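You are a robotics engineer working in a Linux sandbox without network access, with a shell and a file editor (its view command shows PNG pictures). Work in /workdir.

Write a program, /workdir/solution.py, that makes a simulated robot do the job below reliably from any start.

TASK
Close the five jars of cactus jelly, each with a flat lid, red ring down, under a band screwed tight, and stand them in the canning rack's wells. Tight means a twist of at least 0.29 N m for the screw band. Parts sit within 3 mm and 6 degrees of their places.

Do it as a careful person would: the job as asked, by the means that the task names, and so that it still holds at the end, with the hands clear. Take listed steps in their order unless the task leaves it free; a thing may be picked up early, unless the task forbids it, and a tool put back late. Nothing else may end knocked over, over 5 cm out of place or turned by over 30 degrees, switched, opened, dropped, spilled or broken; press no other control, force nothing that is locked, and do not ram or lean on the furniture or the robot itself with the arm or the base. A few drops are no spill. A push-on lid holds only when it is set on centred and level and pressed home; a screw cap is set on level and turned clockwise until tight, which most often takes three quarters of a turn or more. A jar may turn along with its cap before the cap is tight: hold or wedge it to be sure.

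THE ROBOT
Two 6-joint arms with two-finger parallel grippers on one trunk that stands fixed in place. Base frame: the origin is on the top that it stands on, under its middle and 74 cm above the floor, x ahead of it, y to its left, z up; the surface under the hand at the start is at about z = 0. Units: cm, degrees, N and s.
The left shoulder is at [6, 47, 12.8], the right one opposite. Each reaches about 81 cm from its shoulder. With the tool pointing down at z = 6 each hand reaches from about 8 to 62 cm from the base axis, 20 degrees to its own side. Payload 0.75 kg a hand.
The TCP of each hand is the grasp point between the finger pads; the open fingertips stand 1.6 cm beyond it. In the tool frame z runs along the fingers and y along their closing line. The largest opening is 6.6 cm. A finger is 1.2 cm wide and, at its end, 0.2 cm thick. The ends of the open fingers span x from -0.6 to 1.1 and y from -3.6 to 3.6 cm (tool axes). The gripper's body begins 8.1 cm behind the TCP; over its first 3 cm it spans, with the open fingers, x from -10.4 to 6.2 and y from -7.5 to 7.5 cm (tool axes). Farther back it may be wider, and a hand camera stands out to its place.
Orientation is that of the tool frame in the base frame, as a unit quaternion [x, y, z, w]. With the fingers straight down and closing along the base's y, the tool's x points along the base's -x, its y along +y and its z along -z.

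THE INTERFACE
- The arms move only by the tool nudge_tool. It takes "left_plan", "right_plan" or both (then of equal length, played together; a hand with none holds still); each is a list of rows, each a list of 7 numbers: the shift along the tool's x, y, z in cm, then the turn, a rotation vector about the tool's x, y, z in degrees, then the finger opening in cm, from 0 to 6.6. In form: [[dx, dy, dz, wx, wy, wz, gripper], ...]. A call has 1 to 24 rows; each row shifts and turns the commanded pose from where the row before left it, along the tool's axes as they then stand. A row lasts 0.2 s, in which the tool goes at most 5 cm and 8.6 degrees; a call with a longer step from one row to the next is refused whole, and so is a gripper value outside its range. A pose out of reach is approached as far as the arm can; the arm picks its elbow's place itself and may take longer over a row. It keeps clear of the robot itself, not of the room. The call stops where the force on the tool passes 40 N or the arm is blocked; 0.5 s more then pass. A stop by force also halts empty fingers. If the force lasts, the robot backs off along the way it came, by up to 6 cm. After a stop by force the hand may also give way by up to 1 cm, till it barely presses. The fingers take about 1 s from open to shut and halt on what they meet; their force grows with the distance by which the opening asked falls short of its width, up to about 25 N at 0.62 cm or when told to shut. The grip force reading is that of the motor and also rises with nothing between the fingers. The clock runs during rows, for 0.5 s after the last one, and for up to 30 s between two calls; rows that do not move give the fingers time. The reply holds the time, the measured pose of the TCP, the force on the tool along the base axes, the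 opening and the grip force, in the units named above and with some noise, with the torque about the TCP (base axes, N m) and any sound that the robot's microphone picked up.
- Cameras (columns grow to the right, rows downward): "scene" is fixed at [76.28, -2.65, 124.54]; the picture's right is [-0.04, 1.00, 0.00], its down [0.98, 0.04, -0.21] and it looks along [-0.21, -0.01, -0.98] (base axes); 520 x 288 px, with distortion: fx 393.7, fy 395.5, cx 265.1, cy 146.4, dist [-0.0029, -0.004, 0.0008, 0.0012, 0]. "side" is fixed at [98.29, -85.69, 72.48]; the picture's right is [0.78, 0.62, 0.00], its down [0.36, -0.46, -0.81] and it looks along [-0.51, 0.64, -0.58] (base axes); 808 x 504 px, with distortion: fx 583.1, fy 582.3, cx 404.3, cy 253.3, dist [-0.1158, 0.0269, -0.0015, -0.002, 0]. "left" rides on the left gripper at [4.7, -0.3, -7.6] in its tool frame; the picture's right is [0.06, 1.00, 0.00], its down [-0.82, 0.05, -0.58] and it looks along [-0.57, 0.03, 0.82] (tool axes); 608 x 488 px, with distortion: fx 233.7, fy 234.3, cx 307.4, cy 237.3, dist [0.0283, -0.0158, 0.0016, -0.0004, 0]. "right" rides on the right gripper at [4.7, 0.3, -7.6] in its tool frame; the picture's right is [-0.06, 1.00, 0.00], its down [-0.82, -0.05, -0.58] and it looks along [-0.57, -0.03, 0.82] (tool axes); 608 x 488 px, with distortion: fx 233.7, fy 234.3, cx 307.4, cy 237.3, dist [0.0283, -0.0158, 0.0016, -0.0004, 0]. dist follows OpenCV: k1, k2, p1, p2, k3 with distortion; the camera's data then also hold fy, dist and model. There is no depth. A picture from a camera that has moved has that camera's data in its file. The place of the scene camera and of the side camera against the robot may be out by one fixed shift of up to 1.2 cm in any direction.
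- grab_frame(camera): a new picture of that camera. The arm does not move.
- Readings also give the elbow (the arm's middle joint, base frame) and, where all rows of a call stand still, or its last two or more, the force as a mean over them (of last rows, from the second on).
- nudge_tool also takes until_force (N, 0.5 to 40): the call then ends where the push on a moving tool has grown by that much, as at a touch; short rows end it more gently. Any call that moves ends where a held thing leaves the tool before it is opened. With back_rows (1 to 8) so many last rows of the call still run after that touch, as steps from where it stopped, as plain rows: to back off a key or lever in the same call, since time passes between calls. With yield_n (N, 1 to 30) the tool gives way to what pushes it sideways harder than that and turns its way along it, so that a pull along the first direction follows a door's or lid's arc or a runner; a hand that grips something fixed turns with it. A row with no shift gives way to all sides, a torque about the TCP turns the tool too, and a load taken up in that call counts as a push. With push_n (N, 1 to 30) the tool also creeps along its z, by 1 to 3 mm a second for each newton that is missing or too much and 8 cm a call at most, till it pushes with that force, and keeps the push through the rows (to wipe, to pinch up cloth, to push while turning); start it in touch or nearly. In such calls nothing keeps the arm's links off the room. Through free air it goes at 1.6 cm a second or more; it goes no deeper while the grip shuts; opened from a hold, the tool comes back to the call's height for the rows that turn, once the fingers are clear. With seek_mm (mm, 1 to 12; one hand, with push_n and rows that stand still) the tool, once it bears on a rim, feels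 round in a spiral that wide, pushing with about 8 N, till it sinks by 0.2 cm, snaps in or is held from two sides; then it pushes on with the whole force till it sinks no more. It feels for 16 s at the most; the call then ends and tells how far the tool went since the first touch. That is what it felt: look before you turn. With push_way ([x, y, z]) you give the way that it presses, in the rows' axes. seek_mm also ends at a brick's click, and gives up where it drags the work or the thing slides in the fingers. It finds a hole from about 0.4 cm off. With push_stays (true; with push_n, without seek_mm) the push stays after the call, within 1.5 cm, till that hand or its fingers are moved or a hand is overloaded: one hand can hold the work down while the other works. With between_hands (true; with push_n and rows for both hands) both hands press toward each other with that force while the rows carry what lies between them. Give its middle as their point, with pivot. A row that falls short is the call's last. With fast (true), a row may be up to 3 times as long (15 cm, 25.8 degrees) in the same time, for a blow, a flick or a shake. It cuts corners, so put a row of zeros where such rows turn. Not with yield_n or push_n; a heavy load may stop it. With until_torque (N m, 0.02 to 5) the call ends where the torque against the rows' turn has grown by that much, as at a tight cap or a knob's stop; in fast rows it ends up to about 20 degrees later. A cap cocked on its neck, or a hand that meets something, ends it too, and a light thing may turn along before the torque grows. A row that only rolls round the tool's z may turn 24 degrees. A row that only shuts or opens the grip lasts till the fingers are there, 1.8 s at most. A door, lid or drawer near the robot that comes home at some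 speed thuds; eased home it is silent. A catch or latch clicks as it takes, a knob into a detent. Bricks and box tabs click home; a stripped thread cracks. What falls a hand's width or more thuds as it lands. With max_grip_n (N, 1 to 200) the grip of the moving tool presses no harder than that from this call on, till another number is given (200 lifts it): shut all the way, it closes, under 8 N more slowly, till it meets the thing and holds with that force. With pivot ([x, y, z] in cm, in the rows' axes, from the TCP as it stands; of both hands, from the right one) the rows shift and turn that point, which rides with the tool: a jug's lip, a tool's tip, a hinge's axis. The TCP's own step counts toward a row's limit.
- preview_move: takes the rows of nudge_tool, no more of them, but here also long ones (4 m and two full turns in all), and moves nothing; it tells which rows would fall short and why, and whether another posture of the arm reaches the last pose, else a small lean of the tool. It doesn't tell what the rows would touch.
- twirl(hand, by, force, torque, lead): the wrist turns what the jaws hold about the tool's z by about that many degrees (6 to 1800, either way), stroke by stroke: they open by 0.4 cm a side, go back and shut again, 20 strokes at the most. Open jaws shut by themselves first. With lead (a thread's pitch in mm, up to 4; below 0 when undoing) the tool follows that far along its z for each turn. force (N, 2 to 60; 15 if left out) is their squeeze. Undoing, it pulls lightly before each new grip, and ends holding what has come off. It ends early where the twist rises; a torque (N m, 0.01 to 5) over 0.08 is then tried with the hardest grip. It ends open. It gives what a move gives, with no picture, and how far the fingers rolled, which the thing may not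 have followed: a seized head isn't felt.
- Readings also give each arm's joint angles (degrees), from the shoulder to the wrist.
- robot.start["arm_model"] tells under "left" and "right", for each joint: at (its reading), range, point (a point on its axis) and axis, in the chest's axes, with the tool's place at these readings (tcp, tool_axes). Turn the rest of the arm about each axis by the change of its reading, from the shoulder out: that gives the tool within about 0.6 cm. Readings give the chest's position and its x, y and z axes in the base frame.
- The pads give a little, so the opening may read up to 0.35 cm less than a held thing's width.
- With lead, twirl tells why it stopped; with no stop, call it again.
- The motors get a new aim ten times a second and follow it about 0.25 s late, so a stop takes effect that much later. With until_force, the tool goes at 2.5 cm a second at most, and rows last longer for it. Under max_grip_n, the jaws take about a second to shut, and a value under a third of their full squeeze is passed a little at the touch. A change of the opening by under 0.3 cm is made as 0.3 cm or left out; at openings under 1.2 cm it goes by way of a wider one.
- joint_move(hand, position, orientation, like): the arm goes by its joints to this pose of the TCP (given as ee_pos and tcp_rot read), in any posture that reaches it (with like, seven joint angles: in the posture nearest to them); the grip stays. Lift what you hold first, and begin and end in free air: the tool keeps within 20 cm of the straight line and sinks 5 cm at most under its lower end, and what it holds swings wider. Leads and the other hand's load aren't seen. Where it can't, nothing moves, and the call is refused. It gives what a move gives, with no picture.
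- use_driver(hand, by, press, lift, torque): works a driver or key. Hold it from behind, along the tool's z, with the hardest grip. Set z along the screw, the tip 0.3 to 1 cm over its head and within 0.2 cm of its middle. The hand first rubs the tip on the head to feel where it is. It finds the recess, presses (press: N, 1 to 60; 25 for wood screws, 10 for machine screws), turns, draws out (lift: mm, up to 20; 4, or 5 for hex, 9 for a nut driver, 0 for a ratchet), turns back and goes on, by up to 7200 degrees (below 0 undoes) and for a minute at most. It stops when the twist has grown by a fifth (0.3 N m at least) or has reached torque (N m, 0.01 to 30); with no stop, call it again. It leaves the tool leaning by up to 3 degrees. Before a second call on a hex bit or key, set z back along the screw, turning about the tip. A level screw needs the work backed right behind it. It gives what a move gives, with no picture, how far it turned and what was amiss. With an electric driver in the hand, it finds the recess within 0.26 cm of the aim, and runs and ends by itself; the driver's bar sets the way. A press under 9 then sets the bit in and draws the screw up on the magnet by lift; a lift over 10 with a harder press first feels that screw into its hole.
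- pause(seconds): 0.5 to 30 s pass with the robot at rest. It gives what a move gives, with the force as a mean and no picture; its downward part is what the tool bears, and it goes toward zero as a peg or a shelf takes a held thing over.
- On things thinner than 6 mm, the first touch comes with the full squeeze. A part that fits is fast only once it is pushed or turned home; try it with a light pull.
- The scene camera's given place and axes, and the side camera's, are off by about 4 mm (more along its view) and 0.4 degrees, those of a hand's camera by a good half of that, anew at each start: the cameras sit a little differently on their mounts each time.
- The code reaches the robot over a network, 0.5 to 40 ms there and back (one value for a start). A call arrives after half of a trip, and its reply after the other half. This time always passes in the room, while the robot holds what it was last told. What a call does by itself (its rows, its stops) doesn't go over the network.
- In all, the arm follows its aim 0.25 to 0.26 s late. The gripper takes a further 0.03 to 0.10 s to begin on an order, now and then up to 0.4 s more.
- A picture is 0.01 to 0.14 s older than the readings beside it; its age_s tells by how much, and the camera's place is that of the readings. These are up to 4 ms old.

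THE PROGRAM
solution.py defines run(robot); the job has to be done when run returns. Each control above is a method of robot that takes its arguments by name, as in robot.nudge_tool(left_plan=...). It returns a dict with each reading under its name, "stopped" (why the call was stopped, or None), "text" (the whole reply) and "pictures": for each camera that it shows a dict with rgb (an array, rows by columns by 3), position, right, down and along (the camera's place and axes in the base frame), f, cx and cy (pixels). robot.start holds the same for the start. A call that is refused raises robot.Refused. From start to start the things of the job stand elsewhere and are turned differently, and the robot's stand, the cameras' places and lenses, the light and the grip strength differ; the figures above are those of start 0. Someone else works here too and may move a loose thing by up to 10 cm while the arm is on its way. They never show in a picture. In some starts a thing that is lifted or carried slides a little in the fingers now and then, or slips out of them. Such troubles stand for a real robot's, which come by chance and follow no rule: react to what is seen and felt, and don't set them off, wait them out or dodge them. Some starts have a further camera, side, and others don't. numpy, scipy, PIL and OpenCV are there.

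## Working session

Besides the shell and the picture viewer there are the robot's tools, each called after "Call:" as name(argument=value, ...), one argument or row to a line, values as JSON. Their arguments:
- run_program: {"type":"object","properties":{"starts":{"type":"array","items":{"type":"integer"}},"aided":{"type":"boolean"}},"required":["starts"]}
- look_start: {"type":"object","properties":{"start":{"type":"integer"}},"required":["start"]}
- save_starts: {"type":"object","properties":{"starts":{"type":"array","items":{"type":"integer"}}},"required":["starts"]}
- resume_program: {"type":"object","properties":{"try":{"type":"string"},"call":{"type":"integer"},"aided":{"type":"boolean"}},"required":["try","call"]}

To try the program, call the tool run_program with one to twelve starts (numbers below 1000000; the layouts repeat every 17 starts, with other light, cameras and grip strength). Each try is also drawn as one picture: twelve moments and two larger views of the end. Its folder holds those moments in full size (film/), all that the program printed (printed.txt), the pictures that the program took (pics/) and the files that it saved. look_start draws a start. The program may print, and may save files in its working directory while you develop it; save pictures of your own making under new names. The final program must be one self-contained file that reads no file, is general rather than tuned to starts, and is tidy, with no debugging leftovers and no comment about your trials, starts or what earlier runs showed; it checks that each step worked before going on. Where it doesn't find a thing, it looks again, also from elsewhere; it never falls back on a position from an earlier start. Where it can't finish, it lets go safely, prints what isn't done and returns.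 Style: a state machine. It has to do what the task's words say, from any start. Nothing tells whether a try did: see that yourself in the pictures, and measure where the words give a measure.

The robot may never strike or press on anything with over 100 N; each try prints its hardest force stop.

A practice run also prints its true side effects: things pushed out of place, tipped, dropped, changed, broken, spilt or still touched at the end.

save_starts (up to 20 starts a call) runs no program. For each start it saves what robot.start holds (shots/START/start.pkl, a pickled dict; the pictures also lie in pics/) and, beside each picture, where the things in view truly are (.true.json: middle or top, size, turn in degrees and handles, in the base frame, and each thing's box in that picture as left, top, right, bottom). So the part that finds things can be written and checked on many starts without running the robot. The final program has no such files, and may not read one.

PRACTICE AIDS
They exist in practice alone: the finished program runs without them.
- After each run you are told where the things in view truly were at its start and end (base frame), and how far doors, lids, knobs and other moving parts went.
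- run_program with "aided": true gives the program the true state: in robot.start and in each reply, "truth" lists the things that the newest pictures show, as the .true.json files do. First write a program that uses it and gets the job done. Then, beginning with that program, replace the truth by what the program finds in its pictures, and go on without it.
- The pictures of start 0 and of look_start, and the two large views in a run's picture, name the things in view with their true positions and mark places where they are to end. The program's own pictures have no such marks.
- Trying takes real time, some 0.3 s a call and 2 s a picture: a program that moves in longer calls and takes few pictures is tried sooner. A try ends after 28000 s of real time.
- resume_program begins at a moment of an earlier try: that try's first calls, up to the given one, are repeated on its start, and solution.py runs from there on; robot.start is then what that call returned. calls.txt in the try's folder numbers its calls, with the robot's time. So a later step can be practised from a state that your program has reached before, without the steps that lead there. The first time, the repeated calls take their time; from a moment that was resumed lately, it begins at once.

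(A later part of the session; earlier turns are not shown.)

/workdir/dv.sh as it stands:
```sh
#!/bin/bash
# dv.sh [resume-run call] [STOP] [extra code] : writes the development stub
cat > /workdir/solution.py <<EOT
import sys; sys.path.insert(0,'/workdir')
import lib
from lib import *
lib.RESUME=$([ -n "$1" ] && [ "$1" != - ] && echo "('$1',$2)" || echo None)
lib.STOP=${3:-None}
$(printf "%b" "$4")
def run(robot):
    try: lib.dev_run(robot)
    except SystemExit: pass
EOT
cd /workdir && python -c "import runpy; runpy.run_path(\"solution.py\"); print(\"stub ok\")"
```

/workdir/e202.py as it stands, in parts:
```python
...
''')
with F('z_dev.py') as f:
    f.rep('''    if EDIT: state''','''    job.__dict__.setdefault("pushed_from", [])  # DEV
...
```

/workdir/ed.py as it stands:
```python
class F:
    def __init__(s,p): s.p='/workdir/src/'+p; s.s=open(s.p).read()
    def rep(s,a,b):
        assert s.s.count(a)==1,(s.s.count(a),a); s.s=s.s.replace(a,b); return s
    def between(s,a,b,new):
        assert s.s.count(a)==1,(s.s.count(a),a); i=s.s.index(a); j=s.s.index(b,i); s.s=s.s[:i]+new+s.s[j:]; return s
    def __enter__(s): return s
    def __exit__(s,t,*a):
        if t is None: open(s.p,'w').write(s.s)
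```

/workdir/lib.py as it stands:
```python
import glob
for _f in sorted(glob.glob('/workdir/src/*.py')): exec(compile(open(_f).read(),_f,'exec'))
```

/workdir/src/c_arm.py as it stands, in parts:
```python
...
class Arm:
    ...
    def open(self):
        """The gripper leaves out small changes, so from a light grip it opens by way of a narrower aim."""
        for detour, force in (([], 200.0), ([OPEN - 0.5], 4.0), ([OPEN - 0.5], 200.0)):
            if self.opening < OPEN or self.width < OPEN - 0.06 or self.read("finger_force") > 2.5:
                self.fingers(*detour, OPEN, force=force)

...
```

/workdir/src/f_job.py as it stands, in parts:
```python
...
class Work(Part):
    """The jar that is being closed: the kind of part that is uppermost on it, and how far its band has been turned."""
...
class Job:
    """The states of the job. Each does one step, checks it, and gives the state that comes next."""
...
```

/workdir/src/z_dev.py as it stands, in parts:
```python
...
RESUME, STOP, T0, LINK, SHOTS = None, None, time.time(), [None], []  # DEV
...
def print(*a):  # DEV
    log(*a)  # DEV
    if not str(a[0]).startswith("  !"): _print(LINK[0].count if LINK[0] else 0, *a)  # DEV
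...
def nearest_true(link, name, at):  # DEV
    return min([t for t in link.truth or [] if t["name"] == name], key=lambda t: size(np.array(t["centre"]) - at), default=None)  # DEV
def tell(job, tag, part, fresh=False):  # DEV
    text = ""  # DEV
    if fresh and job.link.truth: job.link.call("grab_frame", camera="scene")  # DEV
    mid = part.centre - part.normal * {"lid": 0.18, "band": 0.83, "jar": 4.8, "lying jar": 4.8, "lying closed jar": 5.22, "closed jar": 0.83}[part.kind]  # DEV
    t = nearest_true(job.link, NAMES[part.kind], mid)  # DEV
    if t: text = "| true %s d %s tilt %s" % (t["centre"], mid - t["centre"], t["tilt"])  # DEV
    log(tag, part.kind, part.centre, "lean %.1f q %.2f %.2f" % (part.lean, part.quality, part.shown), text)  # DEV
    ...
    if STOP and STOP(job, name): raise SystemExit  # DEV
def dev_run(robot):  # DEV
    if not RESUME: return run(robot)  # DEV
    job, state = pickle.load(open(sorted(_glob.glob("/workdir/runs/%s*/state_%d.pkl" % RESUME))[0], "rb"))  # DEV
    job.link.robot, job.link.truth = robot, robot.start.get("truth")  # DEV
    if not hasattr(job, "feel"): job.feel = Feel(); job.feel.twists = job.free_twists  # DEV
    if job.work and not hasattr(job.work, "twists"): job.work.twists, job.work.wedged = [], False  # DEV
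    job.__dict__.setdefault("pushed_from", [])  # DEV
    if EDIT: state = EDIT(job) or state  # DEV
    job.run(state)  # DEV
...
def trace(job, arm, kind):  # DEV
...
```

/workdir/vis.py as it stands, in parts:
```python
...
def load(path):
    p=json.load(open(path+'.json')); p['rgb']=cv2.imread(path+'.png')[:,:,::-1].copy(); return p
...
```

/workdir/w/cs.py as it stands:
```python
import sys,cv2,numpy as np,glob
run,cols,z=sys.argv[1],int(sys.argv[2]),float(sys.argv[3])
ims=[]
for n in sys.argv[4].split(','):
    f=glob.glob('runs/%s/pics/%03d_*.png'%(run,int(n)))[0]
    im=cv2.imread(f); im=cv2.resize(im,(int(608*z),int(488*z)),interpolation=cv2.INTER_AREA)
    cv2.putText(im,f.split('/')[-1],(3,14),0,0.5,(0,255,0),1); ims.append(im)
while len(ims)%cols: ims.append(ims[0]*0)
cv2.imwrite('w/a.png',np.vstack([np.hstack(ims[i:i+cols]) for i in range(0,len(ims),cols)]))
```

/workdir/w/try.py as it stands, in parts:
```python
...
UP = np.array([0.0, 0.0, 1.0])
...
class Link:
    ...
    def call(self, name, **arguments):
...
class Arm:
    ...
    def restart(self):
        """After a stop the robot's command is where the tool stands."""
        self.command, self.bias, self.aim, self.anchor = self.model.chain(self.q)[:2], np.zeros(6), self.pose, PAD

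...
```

```bash
cd /workdir && grep -n "class Link" -A42 src/c_arm.py && grep -n "^class Arm:" -A45 src/c_arm.py && grep -n "^class Part" -A50 src/*.py | cut -d- -f3- | head -70; grep -n "^BULK\|^HEEL\|^PAD\|^WAIST\|^ROOT\|^BLADE\|^TIP_\|^FINGER\|^BERTH\|^OPEN" src/*.py
```

```text
26:class Link:
27-    """The robot and its newest readings."""
28-
29-    def __init__(self, robot):
30-        self.robot, self.reading = robot, robot.start
31-        self.count = 0  # DEV
32-        self.truth = robot.start.get("truth")  # DEV
33-
34-    def call(self, name, **arguments):
35-        self.count += 1  # DEV
36-        try:
37-            reply = getattr(self.robot, name)(**arguments)
38-        except self.robot.Refused as refusal:
39-            raise Trouble(f"the robot refused a call ({refusal})") from refusal
40-        if "left_ee_pos" in reply:
41-            self.reading = reply
42-        self.truth = reply.get("truth") or self.truth  # DEV
43-        return reply
44-
45-
46:class Linkage:
47-    """An arm's kinematics, and the errors of its readings as far as its camera has shown them."""
48-
49-    def __init__(self, start, hand):
50-        model, chest, origin = start["arm_model"][hand], np.array(start["chest axes"]).T, start["chest position"]
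51-        self.zero, self.limits = np.array(model["at"])[JOINTS], np.array(model["range"])[JOINTS]
52-        self.points = np.array(model["point"])[JOINTS] @ chest.T + origin
53-        self.axes = unit(np.array(model["axis"])[JOINTS] @ chest.T)
54-        u, _, v = np.linalg.svd(chest @ np.array(model["tool_axes"]).T)
55-        self.tool = chest @ model["tcp"] + origin, u @ v
56-        self.error = np.zeros(len(ERROR_SPREAD))
57-        self.sightings = []
58-
59-    def chain(self, q):
60-        """The tool's pose as it is read at these angles, and each joint's place and axis."""
61-        rotation, shift, points, axes = np.eye(3), np.zeros(3), [], []
62-        for point, axis, angle in zip(self.points, self.axes, q - self.zero):
63-            points.append(rotation @ point + shift)
64-            axes.append(rotation @ axis)
65-            joint = turn(axis, angle)
66-            rotation, shift = rotation @ joint, shift + rotation @ (point - joint @ point)
67-        return rotation @ self.tool[0] + shift, rotation @ self.tool[1], np.array(points), np.array(axes)
68-
69-    def true_chain(self, q):
70-        p, r, points, axes = self.chain(q + self.error[:6])
71-        foot, shift, twist = self.error[6:].reshape(3, 3)
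72-        return p + foot + r @ shift, r @ to_matrix(twist), points + foot, axes
73-
74-    @staticmethod
75-    def jacobian(point, points, axes):
76-        return np.vstack([cross(axes, point - points).T * RADIAN, axes.T])
77-
78-    def angles(self, reading, hand):
79-        """The joint angles, refined by the finer readings of the tool and the elbow."""
80-        rough = np.array(reading[hand + "_joint angles"])[JOINTS]
81-        p, r, points, axes = self.chain(rough)
82-        elbow = self.jacobian(points[2], points, axes)[:3] * [1, 1, 0, 0, 0, 0]
83-        seen = Rotation.from_quat(reading[hand + "_tcp_rot"]).as_matrix()
84-        misfit = np.r_[reading[hand + "_ee_pos"] - p, to_vector(seen @ r.T), reading[hand + "_elbow"] - points[2]]
85-        weight = 1 / np.repeat([0.01, 0.04, 0.015, 0.04, 0.04], 3)
86-        rows = np.vstack([self.jacobian(p, points, axes), elbow, np.eye(6)]) * weight[:, None]
87-        return rough + np.linalg.lstsq(rows, np.r_[misfit, np.zeros(6)] * weight, rcond=None)[0]
88-
136:class Arm:
137-    """Moves one hand by true poses, making up for the joints' friction, and takes its pictures."""
138-    slipped = False  # DEV
139-
140-    def __init__(self, link, hand, room):
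141-        self.link, self.hand, self.room, self.model = link, hand, room, Linkage(link.robot.start, hand)
142-        self.shoulder, self.opening, self.load, self.held = self.model.points[1], OPEN, 0.0, None
143-        self.known, self.camera_errors = (None, None), []
144-        self.astray = self.slipped = False
145-        self.restart()
146-
147-    def read(self, name):
148-        return np.array(self.link.reading[f"{self.hand}_{name}"])
149-
150-    @property
151-    def q(self):
152-        if self.known[0] is not self.link.reading:
153-            self.known = self.link.reading, self.model.angles(self.link.reading, self.hand)
154-        return self.known[1]
155-
156-    @property
157-    def pose(self):
158-        return self.model.true_chain(self.q)[:2]
159-
160-    @property
161-    def width(self):
162-        return float(self.read("gripper_width"))
163-
164-    @property
165-    def carried(self):
166-        return self.held.moved(*self.pose)
167-
168-    @property
169-    def gripping(self):
170-        return not self.slipped and self.width > max(self.opening + 0.08, 0.3)
171-
172-    def touches(self, part):
173-        """Whether both fingers bear on a part that is given in the tool frame."""
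174-        face = np.vstack([np.linspace([x, 0, TIP_Z], [1.9 * x - 0.5, 0.16, 0], 4) for x in (TIP_FRONT, 0.4, TIP_BACK)])
175-        return all(-1.3 < part.distance((face + EY * self.width / 2) * [1, side, 1]).min() < 0.35 for side in (1, -1))
176-
177-    def hold(self, part, load=0.0):
178-        p, r = self.pose
179-        self.held, self.load, self.slipped = part.moved(-r.T @ p, r.T), load, False
180-
181-    @contextmanager
src/b_vision.py:209:class Part:
    """A round part: the middle of its top, its axis, and how well it fitted the picture that it was seen in."""

    def __init__(self, kind, centre, normal=UP, quality=0.0, shown=0.0):
        self.kind, self.centre, self.normal = kind, np.array(centre, float), np.array(normal, float)
        self.quality, self.shown = quality, shown

    @property
    def lean(self):
        return angle_between(self.normal, UP)

    @property
    def foot(self):
        return self.centre - BULK[self.kind][1] * self.normal

    @property
    def middle(self):
        return (self.centre + self.foot) / 2

    def moved(self, shift, rotation):
        return Part(self.kind, rotation @ self.centre + shift, rotation @ self.normal, self.quality, self.shown)

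    def outline(self):
        radius, height = BULK[self.kind]
        levels = np.linspace(self.centre, self.foot, int(height / 3) + 2)
        return (levels[:, None] + radius * spokes(self.normal, 16)).reshape(-1, 3)

    def distance(self, points):
        radius, height = BULK[self.kind]
        along = (points - self.centre) @ self.normal
        out = np.linalg.norm(points - self.centre - along[:, None] * self.normal, axis=1) - radius
        return beyond(np.c_[out, np.abs(along + height / 2) - height / 2])


def beyond(excess):
    """The distance from a solid, given how far points lie beyond each pair of its faces."""
    return np.linalg.norm(np.maximum(excess, 0), axis=1) + np.minimum(excess.max(1), 0)


def edges_of(kind, from_side=False):
    flank = FLANK if kind == "closed jar" or kind == "jar" and from_side else []
    return EDGES[kind] + [(radius, height - BULK[kind][1], *rest) for radius, height, *rest in flank]


def edge_points(shot, edge, centre, normal, count):
    radius, height, rounding, side = edge[:4]
    if side == WALL:
        toward = cross(cross(normal, shot.origin - centre), normal)
        angle = np.degrees(np.arccos(min(radius / size(toward), 1)))
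        out = np.repeat([turn(normal, sign * angle) @ unit(toward) for sign in (1, -1)], int(count * rounding / 20) + 3, 0)
        heights = np.tile(np.linspace(height, height - rounding, len(out) // 2), 2)[:, None]
src/b_vision.py:8:BULK = {"lid": (3.36, 0.3), "band": (3.7, 1.65), "jar": (3.4, 9.6), "closed jar": (3.7, 10.02), "lying jar": (3.4, 9.6),
src/b_vision.py:35:TIP_Z, TIP_FRONT, TIP_BACK, TIP_THICK = 1.56, -0.09, 0.88, 0.21
src/b_vision.py:37:PAD, HEEL = np.array([0.4, 0.0, TIP_Z]), np.array([TIP_BACK, 0.0, TIP_Z])
src/b_vision.py:39:WAIST, ROOT = np.array([1.28, 0.0, -0.44]), np.array([1.88, 0.0, -3.44])
src/b_vision.py:40:BLADE = np.array([1.44, 0.0, -1.25])  # and here its body, when it lies
src/c_arm.py:5:OPEN = 6.6
src/c_arm.py:16:FINGER = np.vstack([box((-2.0, 2.35), (0.75, 4.3), (-5.6, -8.0)), *(
src/c_arm.py:22:BERTH, LOW_BERTH = 2.0, 1.4  # the room that the arms like to keep round them, and what will do to keep a jar low
src/f_job.py:17:ROOT_PITCHES, YAWS = (32.0, 44.0, 54.0, 62.0, 70.0, 75.0), (0, 10, -10, 20, -20, 30, -30)
```

Call:
save_starts(
  starts=[260,265],
)

```text
shots/260: start.pkl, pics/000_scene.true.json, pics/000_right.true.json, pics/000_left.true.json, pics/000_side.true.json
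shots/265: start.pkl, pics/000_scene.true.json, pics/000_right.true.json, pics/000_left.true.json, pics/000_side.true.json
```

```bash
cd /workdir && python - <<'E'
import os,re
for run,want in (('114_start265',(156,161,164)),('114_start260',(139,151,153,155,168,170))):
    pics=sorted(int(f[:-4].split('_')[0]) for f in os.listdir('runs/%s/pics'%run) if f.endswith('.png') and not f.startswith('000'))
    grabs=[l.split()[0:2] for l in open('runs/%s/calls.txt'%run) if 'grab_frame' in l]
    print(run,len(pics),len(grabs),[(p,grabs[pics.index(p)]) for p in want])
E
sed -n 181,330p src/c_arm.py
```

```text
114_start265 224 224 [(156, ['130', '217.3']), (161, ['135', '225.8']), (164, ['137', '228.5'])]
114_start260 160 160 [(139, ['114', '200.7']), (151, ['124', '235.6']), (153, ['126', '239.7']), (155, ['128', '245.1']), (168, ['139', '280.1']), (170, ['141', '284.4'])]
    @contextmanager
    def unladen(self, opening=None):
        """For plans that are to leave what is held out of account, or need another opening."""
        before = self.held, self.opening
        self.held, self.opening = None, self.opening if opening is None else opening
        try:
            yield
        finally:
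            self.held, self.opening = before

    def restart(self):
        """After a stop the robot's command is where the tool stands."""
        self.command, self.bias, self.aim, self.anchor = self.model.chain(self.q)[:2], np.zeros(6), self.pose, PAD

    def facing(self, p):
        return bearing(np.asarray(p) - self.shoulder)

    def play(self, rows, **options):
        for first in range(0, len(rows), 24):
            plan = [[float(v) for v in row] for row in rows[first:first + 24]]
            reply = self.link.call("nudge_tool", **{self.hand + "_plan": plan}, **options)
            self.astray = self.astray or any("out of reach" in name for name in reply)
            if any("out of reach" in name for name in reply): print("  !", self.link.count, [v for k, v in reply.items() if "reach" in k])  # DEV
            if reply["stopped"]: print("  ! stop", self.link.count, [l for l in reply["text"].split("\n") if l.startswith(self.hand + "_") and l[len(self.hand) + 1] in "ecg" or ":" not in l[:22]], len(plan))  # DEV
            if reply["stopped"]:
                self.slipped = self.slipped or "left the tool" in reply["stopped"]
                self.restart()
                raise Trouble(reply["stopped"].split(";")[0])

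    def send(self, commands):
        """Commands one set of joint angles after the other."""
        rows = []
        for command in commands:
            (p0, r0), (p, r) = self.command, self.model.chain(command)[:2]
            spin = to_vector(r0.T @ r)
            n = int(max(1, np.ceil(size(p - p0) / 4.9), np.ceil(size(spin) / 8.5)))
            rows += [[*((r0 @ to_matrix(spin * i / n)).T @ (p - p0) / n), *(spin / n), self.opening] for i in range(n)]
            self.command = p, r
        self.play(rows)

    def lead(self, q, way, push=0.0):
        """How far the joints' command has to be ahead for them to move this way and push down with this force."""
        p, r, points, axes = self.model.chain(q)
        levers = [self.model.jacobian(at, points, axes)[2] / RADIAN / 100 for at in (p, points[2], points[4], p - 10 * r[:, 2])]
        torque = levers[0] * (self.load - push)
        burden = np.eye(6)[1] * (sum(levers[1:]) + 0.12 * torque)
        sag = 1.25 * burden + 0.9 * np.eye(6)[1] + SOFTNESS * torque * [1, 0.35, 1, 1, 1, 1]
        return self.bias + sag + way * (BACKLASH + 0.5 * np.abs(burden))

    def track(self, path, learn=True):
        """Follows joint angles; each joint is led by its backlash, in the way that it is moving."""
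        path = np.vstack([self.q, path])
        ways = np.clip(np.diff(path, axis=0) * (len(path) - 1) / 0.06, -1, 1)
        commands = [q + self.lead(q, way) for q, way in zip(path, np.vstack([ways[0], ways]))]
        self.send(commands[int(len(ways) == 1):])
        if learn:
            miss = path[-1] - self.q
            self.bias = np.clip(self.bias + (abs(ways[-1]) > 0.9) * np.where(abs(miss) > 0.25, 0.8, 0.5) * miss, -2.5, 2.5)

    def line(self, q, point, at, r, step, spin_step=6.0):
        """The postures that take a point of the tool from where it is in a posture straight to a place."""
        p0, r0 = self.model.true_chain(q)[:2]
        spin, first, path = to_vector(r0.T @ r), p0 + r0 @ point, []
        n = int(max(1, np.ceil(size(at - first) / step), np.ceil(size(spin) / spin_step)))
        for share in np.arange(1, n + 1) / n:
            axes = r0 @ to_matrix(spin * share)
            q, miss = self.model.solve(first + share * (at - first) - axes @ point, axes, q, point)
            if miss > (1.2 if share == 1 else 2.0):
                raise Trouble(f"the {self.hand} hand does not reach {at.round()}")
            path.append(q)
        return path

    def put(self, point, at, r=None, step=2.0, spin_step=6.0, exact=None, learn=True):
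        """Takes a point of the tool straight to a place, and to within exact cm if that is given."""
        r = self.aim[1] if r is None else r
        self.track(self.line(self.q, point, at, r, step, spin_step), learn)
        self.aim, self.anchor = (at - r @ point, r), point
        if exact:
            self.settle(point, exact)

    def room_along(self, point, poses, spare):
        """The least room and ease on straight lines from here through these places and attitudes."""
        path = [self.q]
        try:
            for at, r in poses:
                path += self.line(path[-1], point, at, r, 2.5, 8.0)
        except Trouble:
            return -np.inf
        return min(min(self.room_at(q, spare), self.ease(q)) for q in path[1:])

    def shift(self, by, **options):
        self.put(self.anchor, self.aim[0] + self.aim[1] @ self.anchor + by, **options)

    def settle(self, point, exact):
        """Trims the pose with as few joints as will do, since each joint that moves lands a little off."""
        weight, before = 1 / np.repeat([0.03, 0.4], 3), np.inf
        for _ in range(5):
            p, r, points, axes = self.model.true_chain(self.q)
            goal_p, goal_r = self.model.true_chain(self.model.solve(*self.aim, self.q, point)[0])[:2]
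            misfit = np.r_[goal_p + goal_r @ point - p - r @ point, to_vector(goal_r @ r.T)]
            if size(misfit[:3]) < exact and size(misfit[3:]) < 1 or size(misfit[:3]) > max(0.3, 0.85 * before):
                return
            before, choices = size(misfit[:3]), []
            for base, shoulder, elbow, roll in itertools.product((0, 1), repeat=4):
                rows = self.model.jacobian(p + r @ point, points, axes) * weight[:, None] * [base, shoulder, elbow, 1, 1, roll]
                step = np.linalg.solve(rows.T @ rows + 0.3 * np.eye(6), rows.T @ (misfit * weight))
                cost = size(rows @ step - misfit * weight) ** 2 + size(0.08 * rows) ** 2 + 0.3 * step @ step
                choices.append((cost, step))
            self.track([self.q + min(choices, key=lambda choice: choice[0])[1]])

    def posture(self, point, at, r, near=None):
        """Joint angles, with elbow and wrist both bent, that put a point of the tool at a place; None if there are none."""
        if near is None:
            base = self.model.zero[0] + self.model.axes[0, 2] * (self.facing(at) - self.facing(self.model.tool[0]))
            near = [base, 10, 80, 0, max(90 - angle_between(r[:, 2], -UP), 45), 0]
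        q, miss = self.model.solve(at - r @ point, r, near, point)
        return q if miss < 0.25 and q[4] > 8 else None

    @staticmethod
    def ease(q):
        """How far a posture is from a straight elbow, a straight wrist and the end of the roll, on the scale of room."""
        return min(0.1 * (q[2] - 28), 0.13 * (q[4] - 6), 0.1 * (169 - abs(q[5])))

    def bulk(self, q):
        """Points that fill the arm's links, the hand and what it holds."""
        p, r, points, axes = self.model.true_chain(q)
        finger, elbow = FINGER + [0, self.opening / 2, 0], points[2] + (self.shoulder - points[1]) / 2
        tool = np.vstack([PALM, finger, finger * [1, -1, 1], *([self.held.outline()] if self.held else [])])
        links = [start + shape @ np.array([unit(end - start), axes[1], cross(unit(end - start), axes[1])])
                 for start, end, shape in ((self.shoulder, elbow, UPPER_ARM), (elbow, points[4], FOREARM))]
        return np.vstack([p + tool @ r.T, *links])

    def room_at(self, q, spare=()):
        if q is None:
            return -np.inf
        points, mount = self.bulk(q), Part("arm's foot", self.shoulder + 4 * UP)
        return min(self.room.distance(points, spare), mount.distance(points[:len(PALM)]).min())

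    def raised(self, q, level):
        """The posture lifted till the hand is above a level, and drawn in as far as keeps the elbow bent and off the card."""
        (p, r), rise = self.model.true_chain(q)[:2], level - self.bulk(q)[:-len(UPPER_ARM) - len(FOREARM), 2].min()
        wanted, options = min(self.room.card_distance(self.bulk(q)) - 0.1, BERTH), [(-np.inf, q)]
        for pull in (0.0, 0.3, 0.6, 1.0) if rise > 0 else ():
            lifted = self.posture(np.zeros(3), p + rise * (UP - pull * heading(self.facing(p))), r, q)
            if lifted is not None:
                options.append((min(self.room.card_distance(self.bulk(lifted)), wanted) + min(self.ease(lifted) - 1, 0), lifted))
                if options[-1][0] == wanted:
                    break
        return max(options, key=lambda option: option[0])[1]
```

```bash
cd /workdir && python - <<'E'
from ed import F
with F('z_dev.py') as f:
    f.rep('''def dev_run(robot):  # DEV
    if not RESUME: return run(robot)  # DEV
''','''COLD = None  # DEV
def cold_run(robot):  # DEV
    class First: start = pickle.load(open("/workdir/shots/%d/start.pkl" % COLD[0], "rb"))  # DEV
    job = Job(First)  # DEV
    job.link.robot, LINK[0] = robot, job.link  # DEV
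    job.link.call("pause", seconds=0.5)  # DEV
    for arm in job.arms: arm.restart()  # DEV
    job.work = Work(np.array(COLD[1])); job.room.parts.append(job.work); job.work.lost = COLD[2]  # DEV
    job.run(job.survey)  # DEV
def dev_run(robot):  # DEV
    if COLD: return cold_run(robot)  # DEV
    if not RESUME: return run(robot)  # DEV
''')
E
./dv.sh - - "lambda job,name: name=='find_work'" "lib.COLD=(260,[62.9,1.1,9.6],True)"
```

```text
stub ok
```

Call:
resume_program(
  try="114_start260",
  call=139,
  aided=true,
)

```text
start 260: the program ran to its end; ended at 389 s after 55 calls; force stops 0; side effects: none; picture: runs/116_start260/film.png
truly, at the start (base frame, cm): canning rack middle [48.9, -11.1, 1.9], turned 87.0 degrees; jelly jar middle [49.4, -53.8, 5.8], turned -8.0 degrees; flat lid middle [64.0, 13.1, 2.4], turned 92.0 degrees; jelly jar middle [60.7, -30.5, 5.8], turned 121.0 degrees; flat lid middle [63.6, 23.5, 2.4], turned 92.0 degrees; jelly jar middle [60.8, -51.4, 5.8], turned 140.0 degrees; flat lid middle [63.3, 33.9, 2.4], turned 92.0 degrees; jelly jar middle [39.4, -52.1, 5.8], turned -86.0 degrees; flat lid middle [63.0, 44.3, 2.4], turned 92.0 degrees; jelly jar middle [42.0, -37.1, 5.8], turned 132.0 degrees; flat lid middle [52.8, 17.9, 2.4], turned 92.0 degrees; screw band middle [39.4, 10.7, 1.8], turned -171.0 degrees; screw band middle [35.4, 22.6, 1.7], turned -179.0 degrees; screw band middle [41.3, 33.2, 1.8], turned 92.0 degrees; screw band middle [36.4, 45.8, 1.6], turned -128.0 degrees; screw band middle [52.9, 37.8, 1.8], turned 75.0 degrees
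truly, at the end (base frame, cm): canning rack middle [49.0, -11.0, 1.9], turned 88.0 degrees; jelly jar middle [49.4, -53.8, 5.8], turned -8.0 degrees; flat lid middle [64.0, 13.1, 2.4], turned 92.0 degrees; jelly jar middle [62.9, 1.1, 4.8], turned 140.0 degrees; flat lid middle [63.6, 23.5, 2.4], turned 92.0 degrees; jelly jar middle [60.8, -51.4, 5.8], turned 140.0 degrees; flat lid middle [63.3, 33.9, 2.4], turned 92.0 degrees; jelly jar middle [39.4, -52.1, 5.8], turned -86.0 degrees; flat lid middle [63.0, 44.3, 2.4], turned 92.0 degrees; jelly jar middle [42.0, -37.1, 5.8], turned 132.0 degrees; flat lid middle [55.2, 30.0, 1.2], turned 131.0 degrees; screw band middle [45.7, 24.1, 1.8], turned -154.0 degrees; screw band middle [35.4, 22.6, 1.7], turned -179.0 degrees; screw band middle [41.3, 33.2, 1.8], turned 92.0 degrees; screw band middle [36.4, 45.8, 1.6], turned -128.0 degrees; screw band middle [52.9, 37.8, 1.8], turned 75.0 degrees
```

```bash
cd /workdir && cat runs/116_start260/log.txt | cut -c1-200 | tail -22; ls runs/116_start260/*.pkl; ./dv.sh - - "lambda job,name: name=='inspect_station'" "lib.COLD=(265,[41.0,12.0,10.6],False)"; python w/cs.py 114_start265 2 1 161,180; python - <<'E'
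import json
d=json.load(open('/workdir/shots/265/pics/000_scene.true.json')); print(str(d)[:600])
E
```

```text
0 scene [ 0.62  0.07 -0.71] -0.21764626377531954 0.4666666666666667
1 == survey t 281 real 217
2 scene [ 0.21 -0.13 -1.42] -0.1038080091657324 0.3888888888888889
25 calibrated left 48 [-0.36  0.28 -0.03  0.37 -0.1  -1.78 -0.36 -0.03  0.25 -0.03  0.11 -0.36  0.05 -0.56  0.03] [0.33 0.37 0.32 0.3  0.24] 5 34.5
49 calibrated right 33 [-0.27 -0.11  0.31  0.86  0.69 -2.78  0.34 -0.02  0.17 -0.01  0.07  0.   -0.24 -0.17 -0.05] [0.27 0.3  0.17 0.07 0.09] 5 34.5
51 rack [ 49.   -10.85   0.  ] [np.float64(33.88684019405917), np.float64(33.93451933800685)]
55 new lid [51.37 31.55  4.39] lean 3.9 q 0.37 1.00 | true [55.2, 30.0, 1.2] d [-3.84  1.55  3.01] tilt 0
55 == choose_station t 389 real 325
55 station [40.38 11.37  1.  ] 15
55 plan [('0.20', 1, 'l', 44), ('0.18', 4, 'r', 44), ('0.20', 1, 'l', 44), ('0.20', 3, 'r', 32), ('0.20', 1, 'l', 44), ('0.33', 0, 'r', 44), ('0.27', 2, 'l', 54), ('0.55', 1, 'l', 44)]
55 == next_step t 389 real 330
55 == find_work t 389 real 330
runs/116_start260/shots.pkl
runs/116_start260/state_1.pkl
runs/116_start260/state_55.pkl
stub ok
{'time_s': 0.0, 'things': [{'name': 'canning rack', 'centre': [54.2, -10.1, 1.9], 'size': [24.8, 24.8, 3.8], 'yaw': -92.0, 'tilt': 0, 'foot_top_z': [0.0, 3.8], 'box': [253, 115, 303, 165]}, {'name': 'jelly jar', 'centre': [51.4, -40.2, 5.8], 'size': [6.8, 6.8, 9.6], 'yaw': -9.0, 'tilt': 0, 'foot_top_z': [1.0, 10.6], 'box': [323, 98, 341, 115]}, {'name': 'flat lid', 'centre': [62.5, 12.6, 2.4], 'size': [6.7, 6.7, 0.4], 'yaw': 89.0, 'tilt': 0, 'foot_top_z': [2.2, 2.6], 'box': [224, 146, 238, 161]}, {'name': 'jelly jar', 'centre': [66.1, -33.6, 5.8], 'size': [6.8, 6.8, 9.6], 'yaw': -104.0, 'tilt'
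```

```bash
cd /workdir && python - <<'E'
from ed import F
with F('z_dev.py') as f:
    f.rep('''    job.work = Work(np.array(COLD[1])); ''','''    job.link.call("grab_frame", camera="scene")  # DEV
    job.work = Work(np.array(nearest_true(job.link, "jelly jar", COLD[1])["centre"]) + 4.8 * UP); ''')
E
./dv.sh - - "lambda job,name: name=='inspect_station'" "lib.COLD=(265,[41.0,12.0,5.8],False)"
```

```text
stub ok
```

Call:
resume_program(
  try="114_start265",
  call=135,
  aided=true,
)

```text
start 265: the program ran to its end; ended at 331 s after 53 calls; force stops 0; side effects: none; picture: runs/117_start265/film.png
truly, at the start (base frame, cm): canning rack middle [54.2, -10.1, 1.9], turned -92.0 degrees; jelly jar middle [51.4, -40.2, 5.8], turned -9.0 degrees; flat lid middle [62.5, 12.6, 2.4], turned 89.0 degrees; jelly jar middle [66.1, -33.6, 5.8], turned -104.0 degrees; flat lid middle [62.6, 23.0, 2.4], turned 89.0 degrees; jelly jar middle [50.6, -28.1, 5.8], turned -177.0 degrees; flat lid middle [62.8, 33.4, 2.4], turned 89.0 degrees; jelly jar middle [48.6, -52.7, 5.8], turned -41.0 degrees; flat lid middle [63.0, 43.8, 2.4], turned 89.0 degrees; jelly jar middle [39.7, -29.9, 5.8], turned 45.0 degrees; flat lid middle [51.6, 18.0, 2.4], turned 89.0 degrees; screw band middle [40.5, 13.0, 1.8], turned 89.0 degrees; screw band middle [37.3, 22.1, 1.8], turned -100.0 degrees; screw band middle [51.7, 30.5, 1.8], turned 68.0 degrees; screw band middle [37.8, 46.8, 1.7], turned 27.0 degrees; screw band middle [53.0, 42.6, 1.8], turned -62.0 degrees
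truly, at the end (base frame, cm): canning rack middle [54.2, -10.1, 1.9], turned -92.0 degrees; jelly jar middle [51.4, -40.2, 5.8], turned -9.0 degrees; flat lid middle [62.5, 12.6, 2.4], turned 89.0 degrees; jelly jar middle [66.1, -33.6, 5.8], turned -104.0 degrees; flat lid middle [62.6, 23.0, 2.4], turned 89.0 degrees; jelly jar middle [38.8, 11.9, 5.8], turned -169.0 degrees; flat lid middle [62.8, 33.4, 2.4], turned 89.0 degrees; jelly jar middle [48.6, -52.7, 5.8], turned -41.0 degrees; flat lid middle [63.0, 43.8, 2.4], turned 89.0 degrees; jelly jar middle [39.7, -29.9, 5.8], turned 45.0 degrees; flat lid middle [53.6, 19.3, 2.2], turned 90.0 degrees; screw band middle [42.3, 36.5, 1.8], turned 121.0 degrees; screw band middle [37.3, 22.1, 1.8], turned -100.0 degrees; screw band middle [51.7, 30.5, 1.8], turned 68.0 degrees; screw band middle [37.8, 46.8, 1.7], turned 27.0 degrees; screw band middle [53.0, 42.6, 1.8], turned -62.0 degrees
```

```bash
cd /workdir && cat runs/117_start265/log.txt | cut -c1-200 | tail -12; ls runs/117_start265/*.pkl; cat > w/x265.py <<'E'
def edit(job):
    from functools import partial
    lib.trace(job, job.left, "lid")
lib.EDIT=edit; lib.HALT=True
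E
./dv.sh 117_start265 53 "lambda job,name: name=='set_lid'" "exec(open('/workdir/w/x265.py').read())"
```

```text
0 scene [-0.59 -0.3  -0.56] -0.3392822121725578 0.6111111111111112
2 == survey t 227 real 197
4 scene [-0.69 -0.65 -0.5 ] 0.0 0.6555555555555556
27 calibrated left 53 [ 1.34 -0.07 -0.36 -1.32 -0.51  0.38  0.37 -0.01 -0.29 -0.07  0.14 -0.24  0.19 -0.1  -0.01] [0.42 0.47 0.21 0.31 0.18] 4 -4.5
51 calibrated right 26 [ 0.25  0.11 -0.23 -1.89 -0.94  1.54 -0.54  0.   -0.02  0.03  0.04  0.08 -0.05 -0.19  0.03] [0.23 0.27 0.27 0.15 0.15] 4 -3.0
53 rack [ 54.15 -10.35   0.  ] [np.float64(-3.260376817991704), np.float64(-2.5197161274537967)]
53 == choose_station t 330 real 300
53 station [38.44 11.9   1.  ] 15
53 plan [('0.24', 2, 'l', 54), ('0.32', 0, 'r', 54), ('0.24', 2, 'l', 54), ('0.22', 4, 'r', 44), ('0.24', 2, 'l', 54), ('0.44', 3, 'r', 44), ('0.43', 1, 'l', 62), ('0.55', 2, 'l', 44)]
53 == next_step t 330 real 305
53 == inspect_station t 330 real 305
runs/117_start265/shots.pkl
runs/117_start265/state_2.pkl
runs/117_start265/state_53.pkl
stub ok
```

Call:
resume_program(
  try="117_start265",
  call=53,
  aided=true,
)

```text
start 265: the program ran to its end; ended at 123 s after 1 calls; force stops 0; side effects: cj leaflet is still touched; picture: runs/118_start265/film.png
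truly, at the start (base frame, cm): canning rack middle [54.2, -10.1, 1.9], turned -92.0 degrees; jelly jar middle [51.4, -40.2, 5.8], turned -9.0 degrees; flat lid middle [62.5, 12.6, 2.4], turned 89.0 degrees; jelly jar middle [66.1, -33.6, 5.8], turned -104.0 degrees; flat lid middle [62.6, 23.0, 2.4], turned 89.0 degrees; jelly jar middle [50.6, -28.1, 5.8], turned -177.0 degrees; flat lid middle [62.8, 33.4, 2.4], turned 89.0 degrees; jelly jar middle [48.6, -52.7, 5.8], turned -41.0 degrees; flat lid middle [63.0, 43.8, 2.4], turned 89.0 degrees; jelly jar middle [39.7, -29.9, 5.8], turned 45.0 degrees; flat lid middle [51.6, 18.0, 2.4], turned 89.0 degrees; screw band middle [40.5, 13.0, 1.8], turned 89.0 degrees; screw band middle [37.3, 22.1, 1.8], turned -100.0 degrees; screw band middle [51.7, 30.5, 1.8], turned 68.0 degrees; screw band middle [37.8, 46.8, 1.7], turned 27.0 degrees; screw band middle [53.0, 42.6, 1.8], turned -62.0 degrees
truly, at the end (base frame, cm): canning rack middle [54.2, -10.1, 1.9], turned -92.0 degrees; jelly jar middle [51.4, -40.2, 5.8], turned -9.0 degrees; flat lid middle [62.5, 12.6, 2.4], turned 89.0 degrees; jelly jar middle [66.1, -33.6, 5.8], turned -104.0 degrees; flat lid middle [62.6, 23.0, 2.4], turned 89.0 degrees; jelly jar middle [50.6, -28.1, 5.8], turned -177.0 degrees; flat lid middle [62.8, 33.4, 2.4], turned 89.0 degrees; jelly jar middle [48.6, -52.7, 5.8], turned -41.0 degrees; flat lid middle [63.0, 43.8, 2.4], turned 89.0 degrees; jelly jar middle [39.7, -29.9, 5.8], turned 45.0 degrees; flat lid middle [51.6, 18.0, 2.4], turned 89.0 degrees; screw band middle [40.5, 13.0, 1.8], turned 89.0 degrees; screw band middle [37.3, 22.1, 1.8], turned -100.0 degrees; screw band middle [51.7, 30.5, 1.8], turned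 68.0 degrees; screw band middle [37.8, 46.8, 1.7], turned 27.0 degrees; screw band middle [53.0, 42.6, 1.8], turned -62.0 degrees
54 Trouble: stopped in row 15 (left hand): the arm was blocked (hand on something outside)
```

```bash
cd /workdir && tail -2 runs/117_start265/calls.txt; tail -2 runs/116_start260/calls.txt; echo "stub ok (unchanged)"; cat solution.py
```

```text
187 330.5 s nudge_tool
188 330.5 s grab_frame
193 389.3 s nudge_tool
194 389.4 s grab_frame
stub ok (unchanged)
import sys; sys.path.insert(0,'/workdir')
import lib
from lib import *
lib.RESUME=('117_start265',53)
lib.STOP=lambda job,name: name=='set_lid'
exec(open('/workdir/w/x265.py').read())
def run(robot):
    try: lib.dev_run(robot)
    except SystemExit: pass
```

Call:
resume_program(
  try="117_start265",
  call=188,
  aided=true,
)

```text
start 265: the program ran to its end; ended at 355 s after 30 calls; force stops 0; side effects: none; picture: runs/119_start265/film.png
truly, at the start (base frame, cm): canning rack middle [54.2, -10.1, 1.9], turned -92.0 degrees; jelly jar middle [51.4, -40.2, 5.8], turned -9.0 degrees; flat lid middle [62.5, 12.6, 2.4], turned 89.0 degrees; jelly jar middle [66.1, -33.6, 5.8], turned -104.0 degrees; flat lid middle [62.6, 23.0, 2.4], turned 89.0 degrees; jelly jar middle [50.6, -28.1, 5.8], turned -177.0 degrees; flat lid middle [62.8, 33.4, 2.4], turned 89.0 degrees; jelly jar middle [48.6, -52.7, 5.8], turned -41.0 degrees; flat lid middle [63.0, 43.8, 2.4], turned 89.0 degrees; jelly jar middle [39.7, -29.9, 5.8], turned 45.0 degrees; flat lid middle [51.6, 18.0, 2.4], turned 89.0 degrees; screw band middle [40.5, 13.0, 1.8], turned 89.0 degrees; screw band middle [37.3, 22.1, 1.8], turned -100.0 degrees; screw band middle [51.7, 30.5, 1.8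], turned 68.0 degrees; screw band middle [37.8, 46.8, 1.7], turned 27.0 degrees; screw band middle [53.0, 42.6, 1.8], turned -62.0 degrees
truly, at the end (base frame, cm): canning rack middle [54.2, -10.1, 1.9], turned -92.0 degrees; jelly jar middle [51.4, -40.2, 5.8], turned -9.0 degrees; flat lid middle [62.5, 12.6, 2.4], turned 89.0 degrees; jelly jar middle [66.1, -33.6, 5.8], turned -104.0 degrees; flat lid middle [62.7, 23.0, 2.4], turned 89.0 degrees; jelly jar middle [38.8, 11.9, 5.8], turned -169.0 degrees; flat lid middle [62.8, 33.4, 2.4], turned 89.0 degrees; jelly jar middle [48.6, -52.7, 5.8], turned -41.0 degrees; flat lid middle [63.0, 43.8, 2.4], turned 89.0 degrees; jelly jar middle [39.7, -29.9, 5.8], turned 45.0 degrees; flat lid middle [53.7, 19.3, 2.2], turned 90.0 degrees; screw band middle [42.3, 36.5, 1.8], turned 121.0 degrees; screw band middle [37.3, 22.1, 1.8], turned -100.0 degrees; screw band middle [51.7, 30.5, 1.8], turned 68.0 degrees; screw band middle [37.8, 46.8, 1.7], turned 27.0 degrees; screw band middle [53.0, 42.6, 1.8], turned -62.0 degrees
83 Trouble: the fingers have missed the lid
```

```bash
cd /workdir && cat runs/119_start265/log.txt | cut -c1-220; python w/cs.py 119_start265 4 0.62 $(ls runs/119_start265/pics | grep "left.png" | sort -n | awk -F_ '{printf "%d,", $1}' | sed 's/,$//' | rev | cut -d, -f1-12 | rev); sed -n 5,24p src/c_arm.py; sed -n 30,42p src/b_vision.py
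```

```text
53 == inspect_station t 330 real 72
55    ~ corner [38.04 11.62 16.88] F [-5.4  6.7 -3.3] w 6.55 0.1 rows 15 ([53.6, 19.3, 2.2], 20) [[54.2, -10.1, 1.9]]
56 work shows jar off 0.29 rise 0.17 lean 0.6
56 top jar [39.09 11.92 10.77] lean 0.6 q 0.94 1.00 | true [38.8, 11.9, 5.8] d [ 0.28 -0.03  0.17] tilt 0
56 == take_lid t 334 real 76
58    ~ corner [53.87 18.96 12.2 ] F [ 1.2 -0.2  3.6] w 6.55 0.0 rows 12 ([53.6, 19.3, 2.2], 20) [[54.2, -10.1, 1.9]]
60    ~ corner [53.89 18.85  5.66] F [ 1.9 -1.4  3.4] w 6.55 0.1 rows 6 ([53.6, 19.3, 2.2], 20) [[54.2, -10.1, 1.9]]
61 examine lid [54.04 18.84  2.41] lean 20.1 q 0.65 1.00 | true [53.6, 19.3, 2.2] d [ 0.38 -0.5   0.04] tilt 20
63    ~ corner [56.41 18.24  3.01] F [-9.   5.9  0.9] w 6.55 0.1 rows 9 ([53.6, 19.3, 2.2], 20) [[54.2, -10.1, 1.9]]
65    ~ corner [56.42 18.09  2.78] F [-2.8  1.6  1.3] w 6.55 0.1 rows 1 ([53.6, 19.3, 2.2], 20) [[54.2, -10.1, 1.9]]
67    ~ corner [56.65 18.13  2.03] F [-5.8  3.5 13.1] w 6.55 0.0 rows 5 ([53.6, 19.3, 2.2], 20) [[54.2, -10.1, 1.9]]
69    ~ corner [56.65 18.13  2.03] F [-12.6   6.   15.2] w 6.55 0.0 rows 1 ([53.6, 19.3, 2.2], 20) [[54.2, -10.1, 1.9]]
71    ~ corner [55.69 18.52  2.03] F [12.  -4.5  3.6] w 6.55 0.2 rows 6 ([53.6, 19.3, 2.2], 20) [[54.2, -10.1, 1.9]]
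71 at [0.9  0.02 0.49] [12.  -4.5  3.6]
73    ~ corner [55.63 18.86  1.92] F [10.  -2.1  4.5] w 5.62 0.8 rows 1 ([53.7, 19.3, 2.2], 20) [[54.2, -10.1, 1.9]]
73 w 5.62
75    ~ corner [55.55 18.45  2.05] F [-0.5 -1.3  0.2] w 6.58 0.2 rows 1 ([53.7, 19.3, 2.2], 20) [[54.2, -10.1, 1.9]]
77    ~ corner [55.47 18.51  2.01] F [ 3.4 -0.8 20.8] w 6.58 0.1 rows 5 ([53.7, 19.3, 2.2], 20) [[54.2, -10.1, 1.9]]
79    ~ corner [56.02 18.12  2.07] F [-20.8  11.5  22.8] w 6.6 0.0 rows 4 ([53.7, 19.3, 2.2], 20) [[54.2, -10.1, 1.9]]
81    ~ corner [55.39 18.34  2.51] F [ 0.1  0.1 -5.3] w 6.6 0.1 rows 4 ([53.7, 19.3, 2.2], 20) [[54.2, -10.1, 1.9]]
83    ~ corner [55.59 18.49  2.74] F [-0.8  2.1 -4.6] w 5.72 0.1 rows 1 ([53.7, 19.3, 2.2], 20) [[54.2, -10.1, 1.9]]
83 Trouble: the fingers have missed the lid
OPEN = 6.6
JOINTS = [0, 1, 3, 4, 5, 6]
BACKLASH = np.array([0.25, 0.2, 0.56, 0.1, 0.16, 0.33])
SOFTNESS = np.array([0.23, 0.23, 0.25, 0.0, 0.0, 0.0])  # degrees per N m
# How far off the readings may be: joint zeros (degrees), the arm's foot, the tool's place (cm) and its turn.
ERROR_SPREAD = np.array([1.5, 0.6, 0.6, 3.0, 3.0, 3.0, 1.0, 0.4, 0.5, 0.3, 0.3, 0.3, 0.4, 0.4, 0.4])


# The hand's bulk in the tool frame: rail, mount, camera and wrist, and one finger counted from its pad.
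PALM = np.vstack([box((-2.5, 2.5), (-7.5, 7.5), (-8.1, -11.1)), box((-10.4, -6.0), (-2.2, 2.2), (-8.0, -12.0)),
                  box((3.2, 6.2), (-1.8, 1.8), (-7.6, -11.0)), box((-2.5, 2.5), (-2.5, 2.5), (-11.1, -22.5))])
FINGER = np.vstack([box((-2.0, 2.35), (0.75, 4.3), (-5.6, -8.0)), *(
    np.linspace(tip, root, 8) for tip, root in (([TIP_BACK, TIP_THICK, TIP_Z], [2.3, 3.3, -5.4]), ([TIP_BACK, 0, TIP_Z], [2.3, 0.7, -5.4]),
                                               ([TIP_FRONT, 0, TIP_Z], [-2.3, 0.6, -4.4]), ([TIP_FRONT, TIP_THICK, TIP_Z], [-2.3, 2.6, -5.4])))])
# The links' undersides, from their joints: toward the next joint, along the joint's axis, and up.
UPPER_ARM = np.vstack([box((12.0, 30.0), (-2.2, 2.2), (-1.4, -1.4), 1.2), box((28.3, 28.3), (-4.7, 4.7), (-7.6, -1.4), 1.2)]) @ turn(EY, 11.3)
FOREARM = np.vstack([box((0.0, 6.0), (-5.1, 5.1), (-1.7, -1.7), 1.5), box((7.5, 30.0), (-2.4, 2.4), (-2.2, -2.2), 1.6)])
BERTH, LOW_BERTH = 2.0, 1.4  # the room that the arms like to keep round them, and what will do to keep a jar low
LEAST_BEND = 32.0  # a straighter elbow is hard to steer

         (3.1, 0.75, 0.0, NEAR, GREY, 0), (3.1, 0.75, 0.0, NEAR, RED, -1), (2.7, 0.7, 0.7, NEAR, GREY, 0)]

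PLATE_RADIUS = 10.2

# A finger in the tool frame, y counted outward from its pad.
TIP_Z, TIP_FRONT, TIP_BACK, TIP_THICK = 1.56, -0.09, 0.88, 0.21
FRONT_EDGE, BACK_EDGE = np.array([-1.09, 0.30, -3.0]), np.array([0.30, 0.64, -1.5])
PAD, HEEL = np.array([0.4, 0.0, TIP_Z]), np.array([TIP_BACK, 0.0, TIP_Z])
# The open fingertips are too close for a jar, but the fingers' back edges spread: here they fit its neck, and its band.
WAIST, ROOT = np.array([1.28, 0.0, -0.44]), np.array([1.88, 0.0, -3.44])
BLADE = np.array([1.44, 0.0, -1.25])  # and here its body, when it lies

bash: rev: command not found
bash: rev: command not found
Traceback (most recent call last):
  File "/workdir/w/cs.py", line 4, in <module>
    for n in sys.argv[4].split(','):
             ~~~~~~~~^^^
IndexError: list index out of range
```

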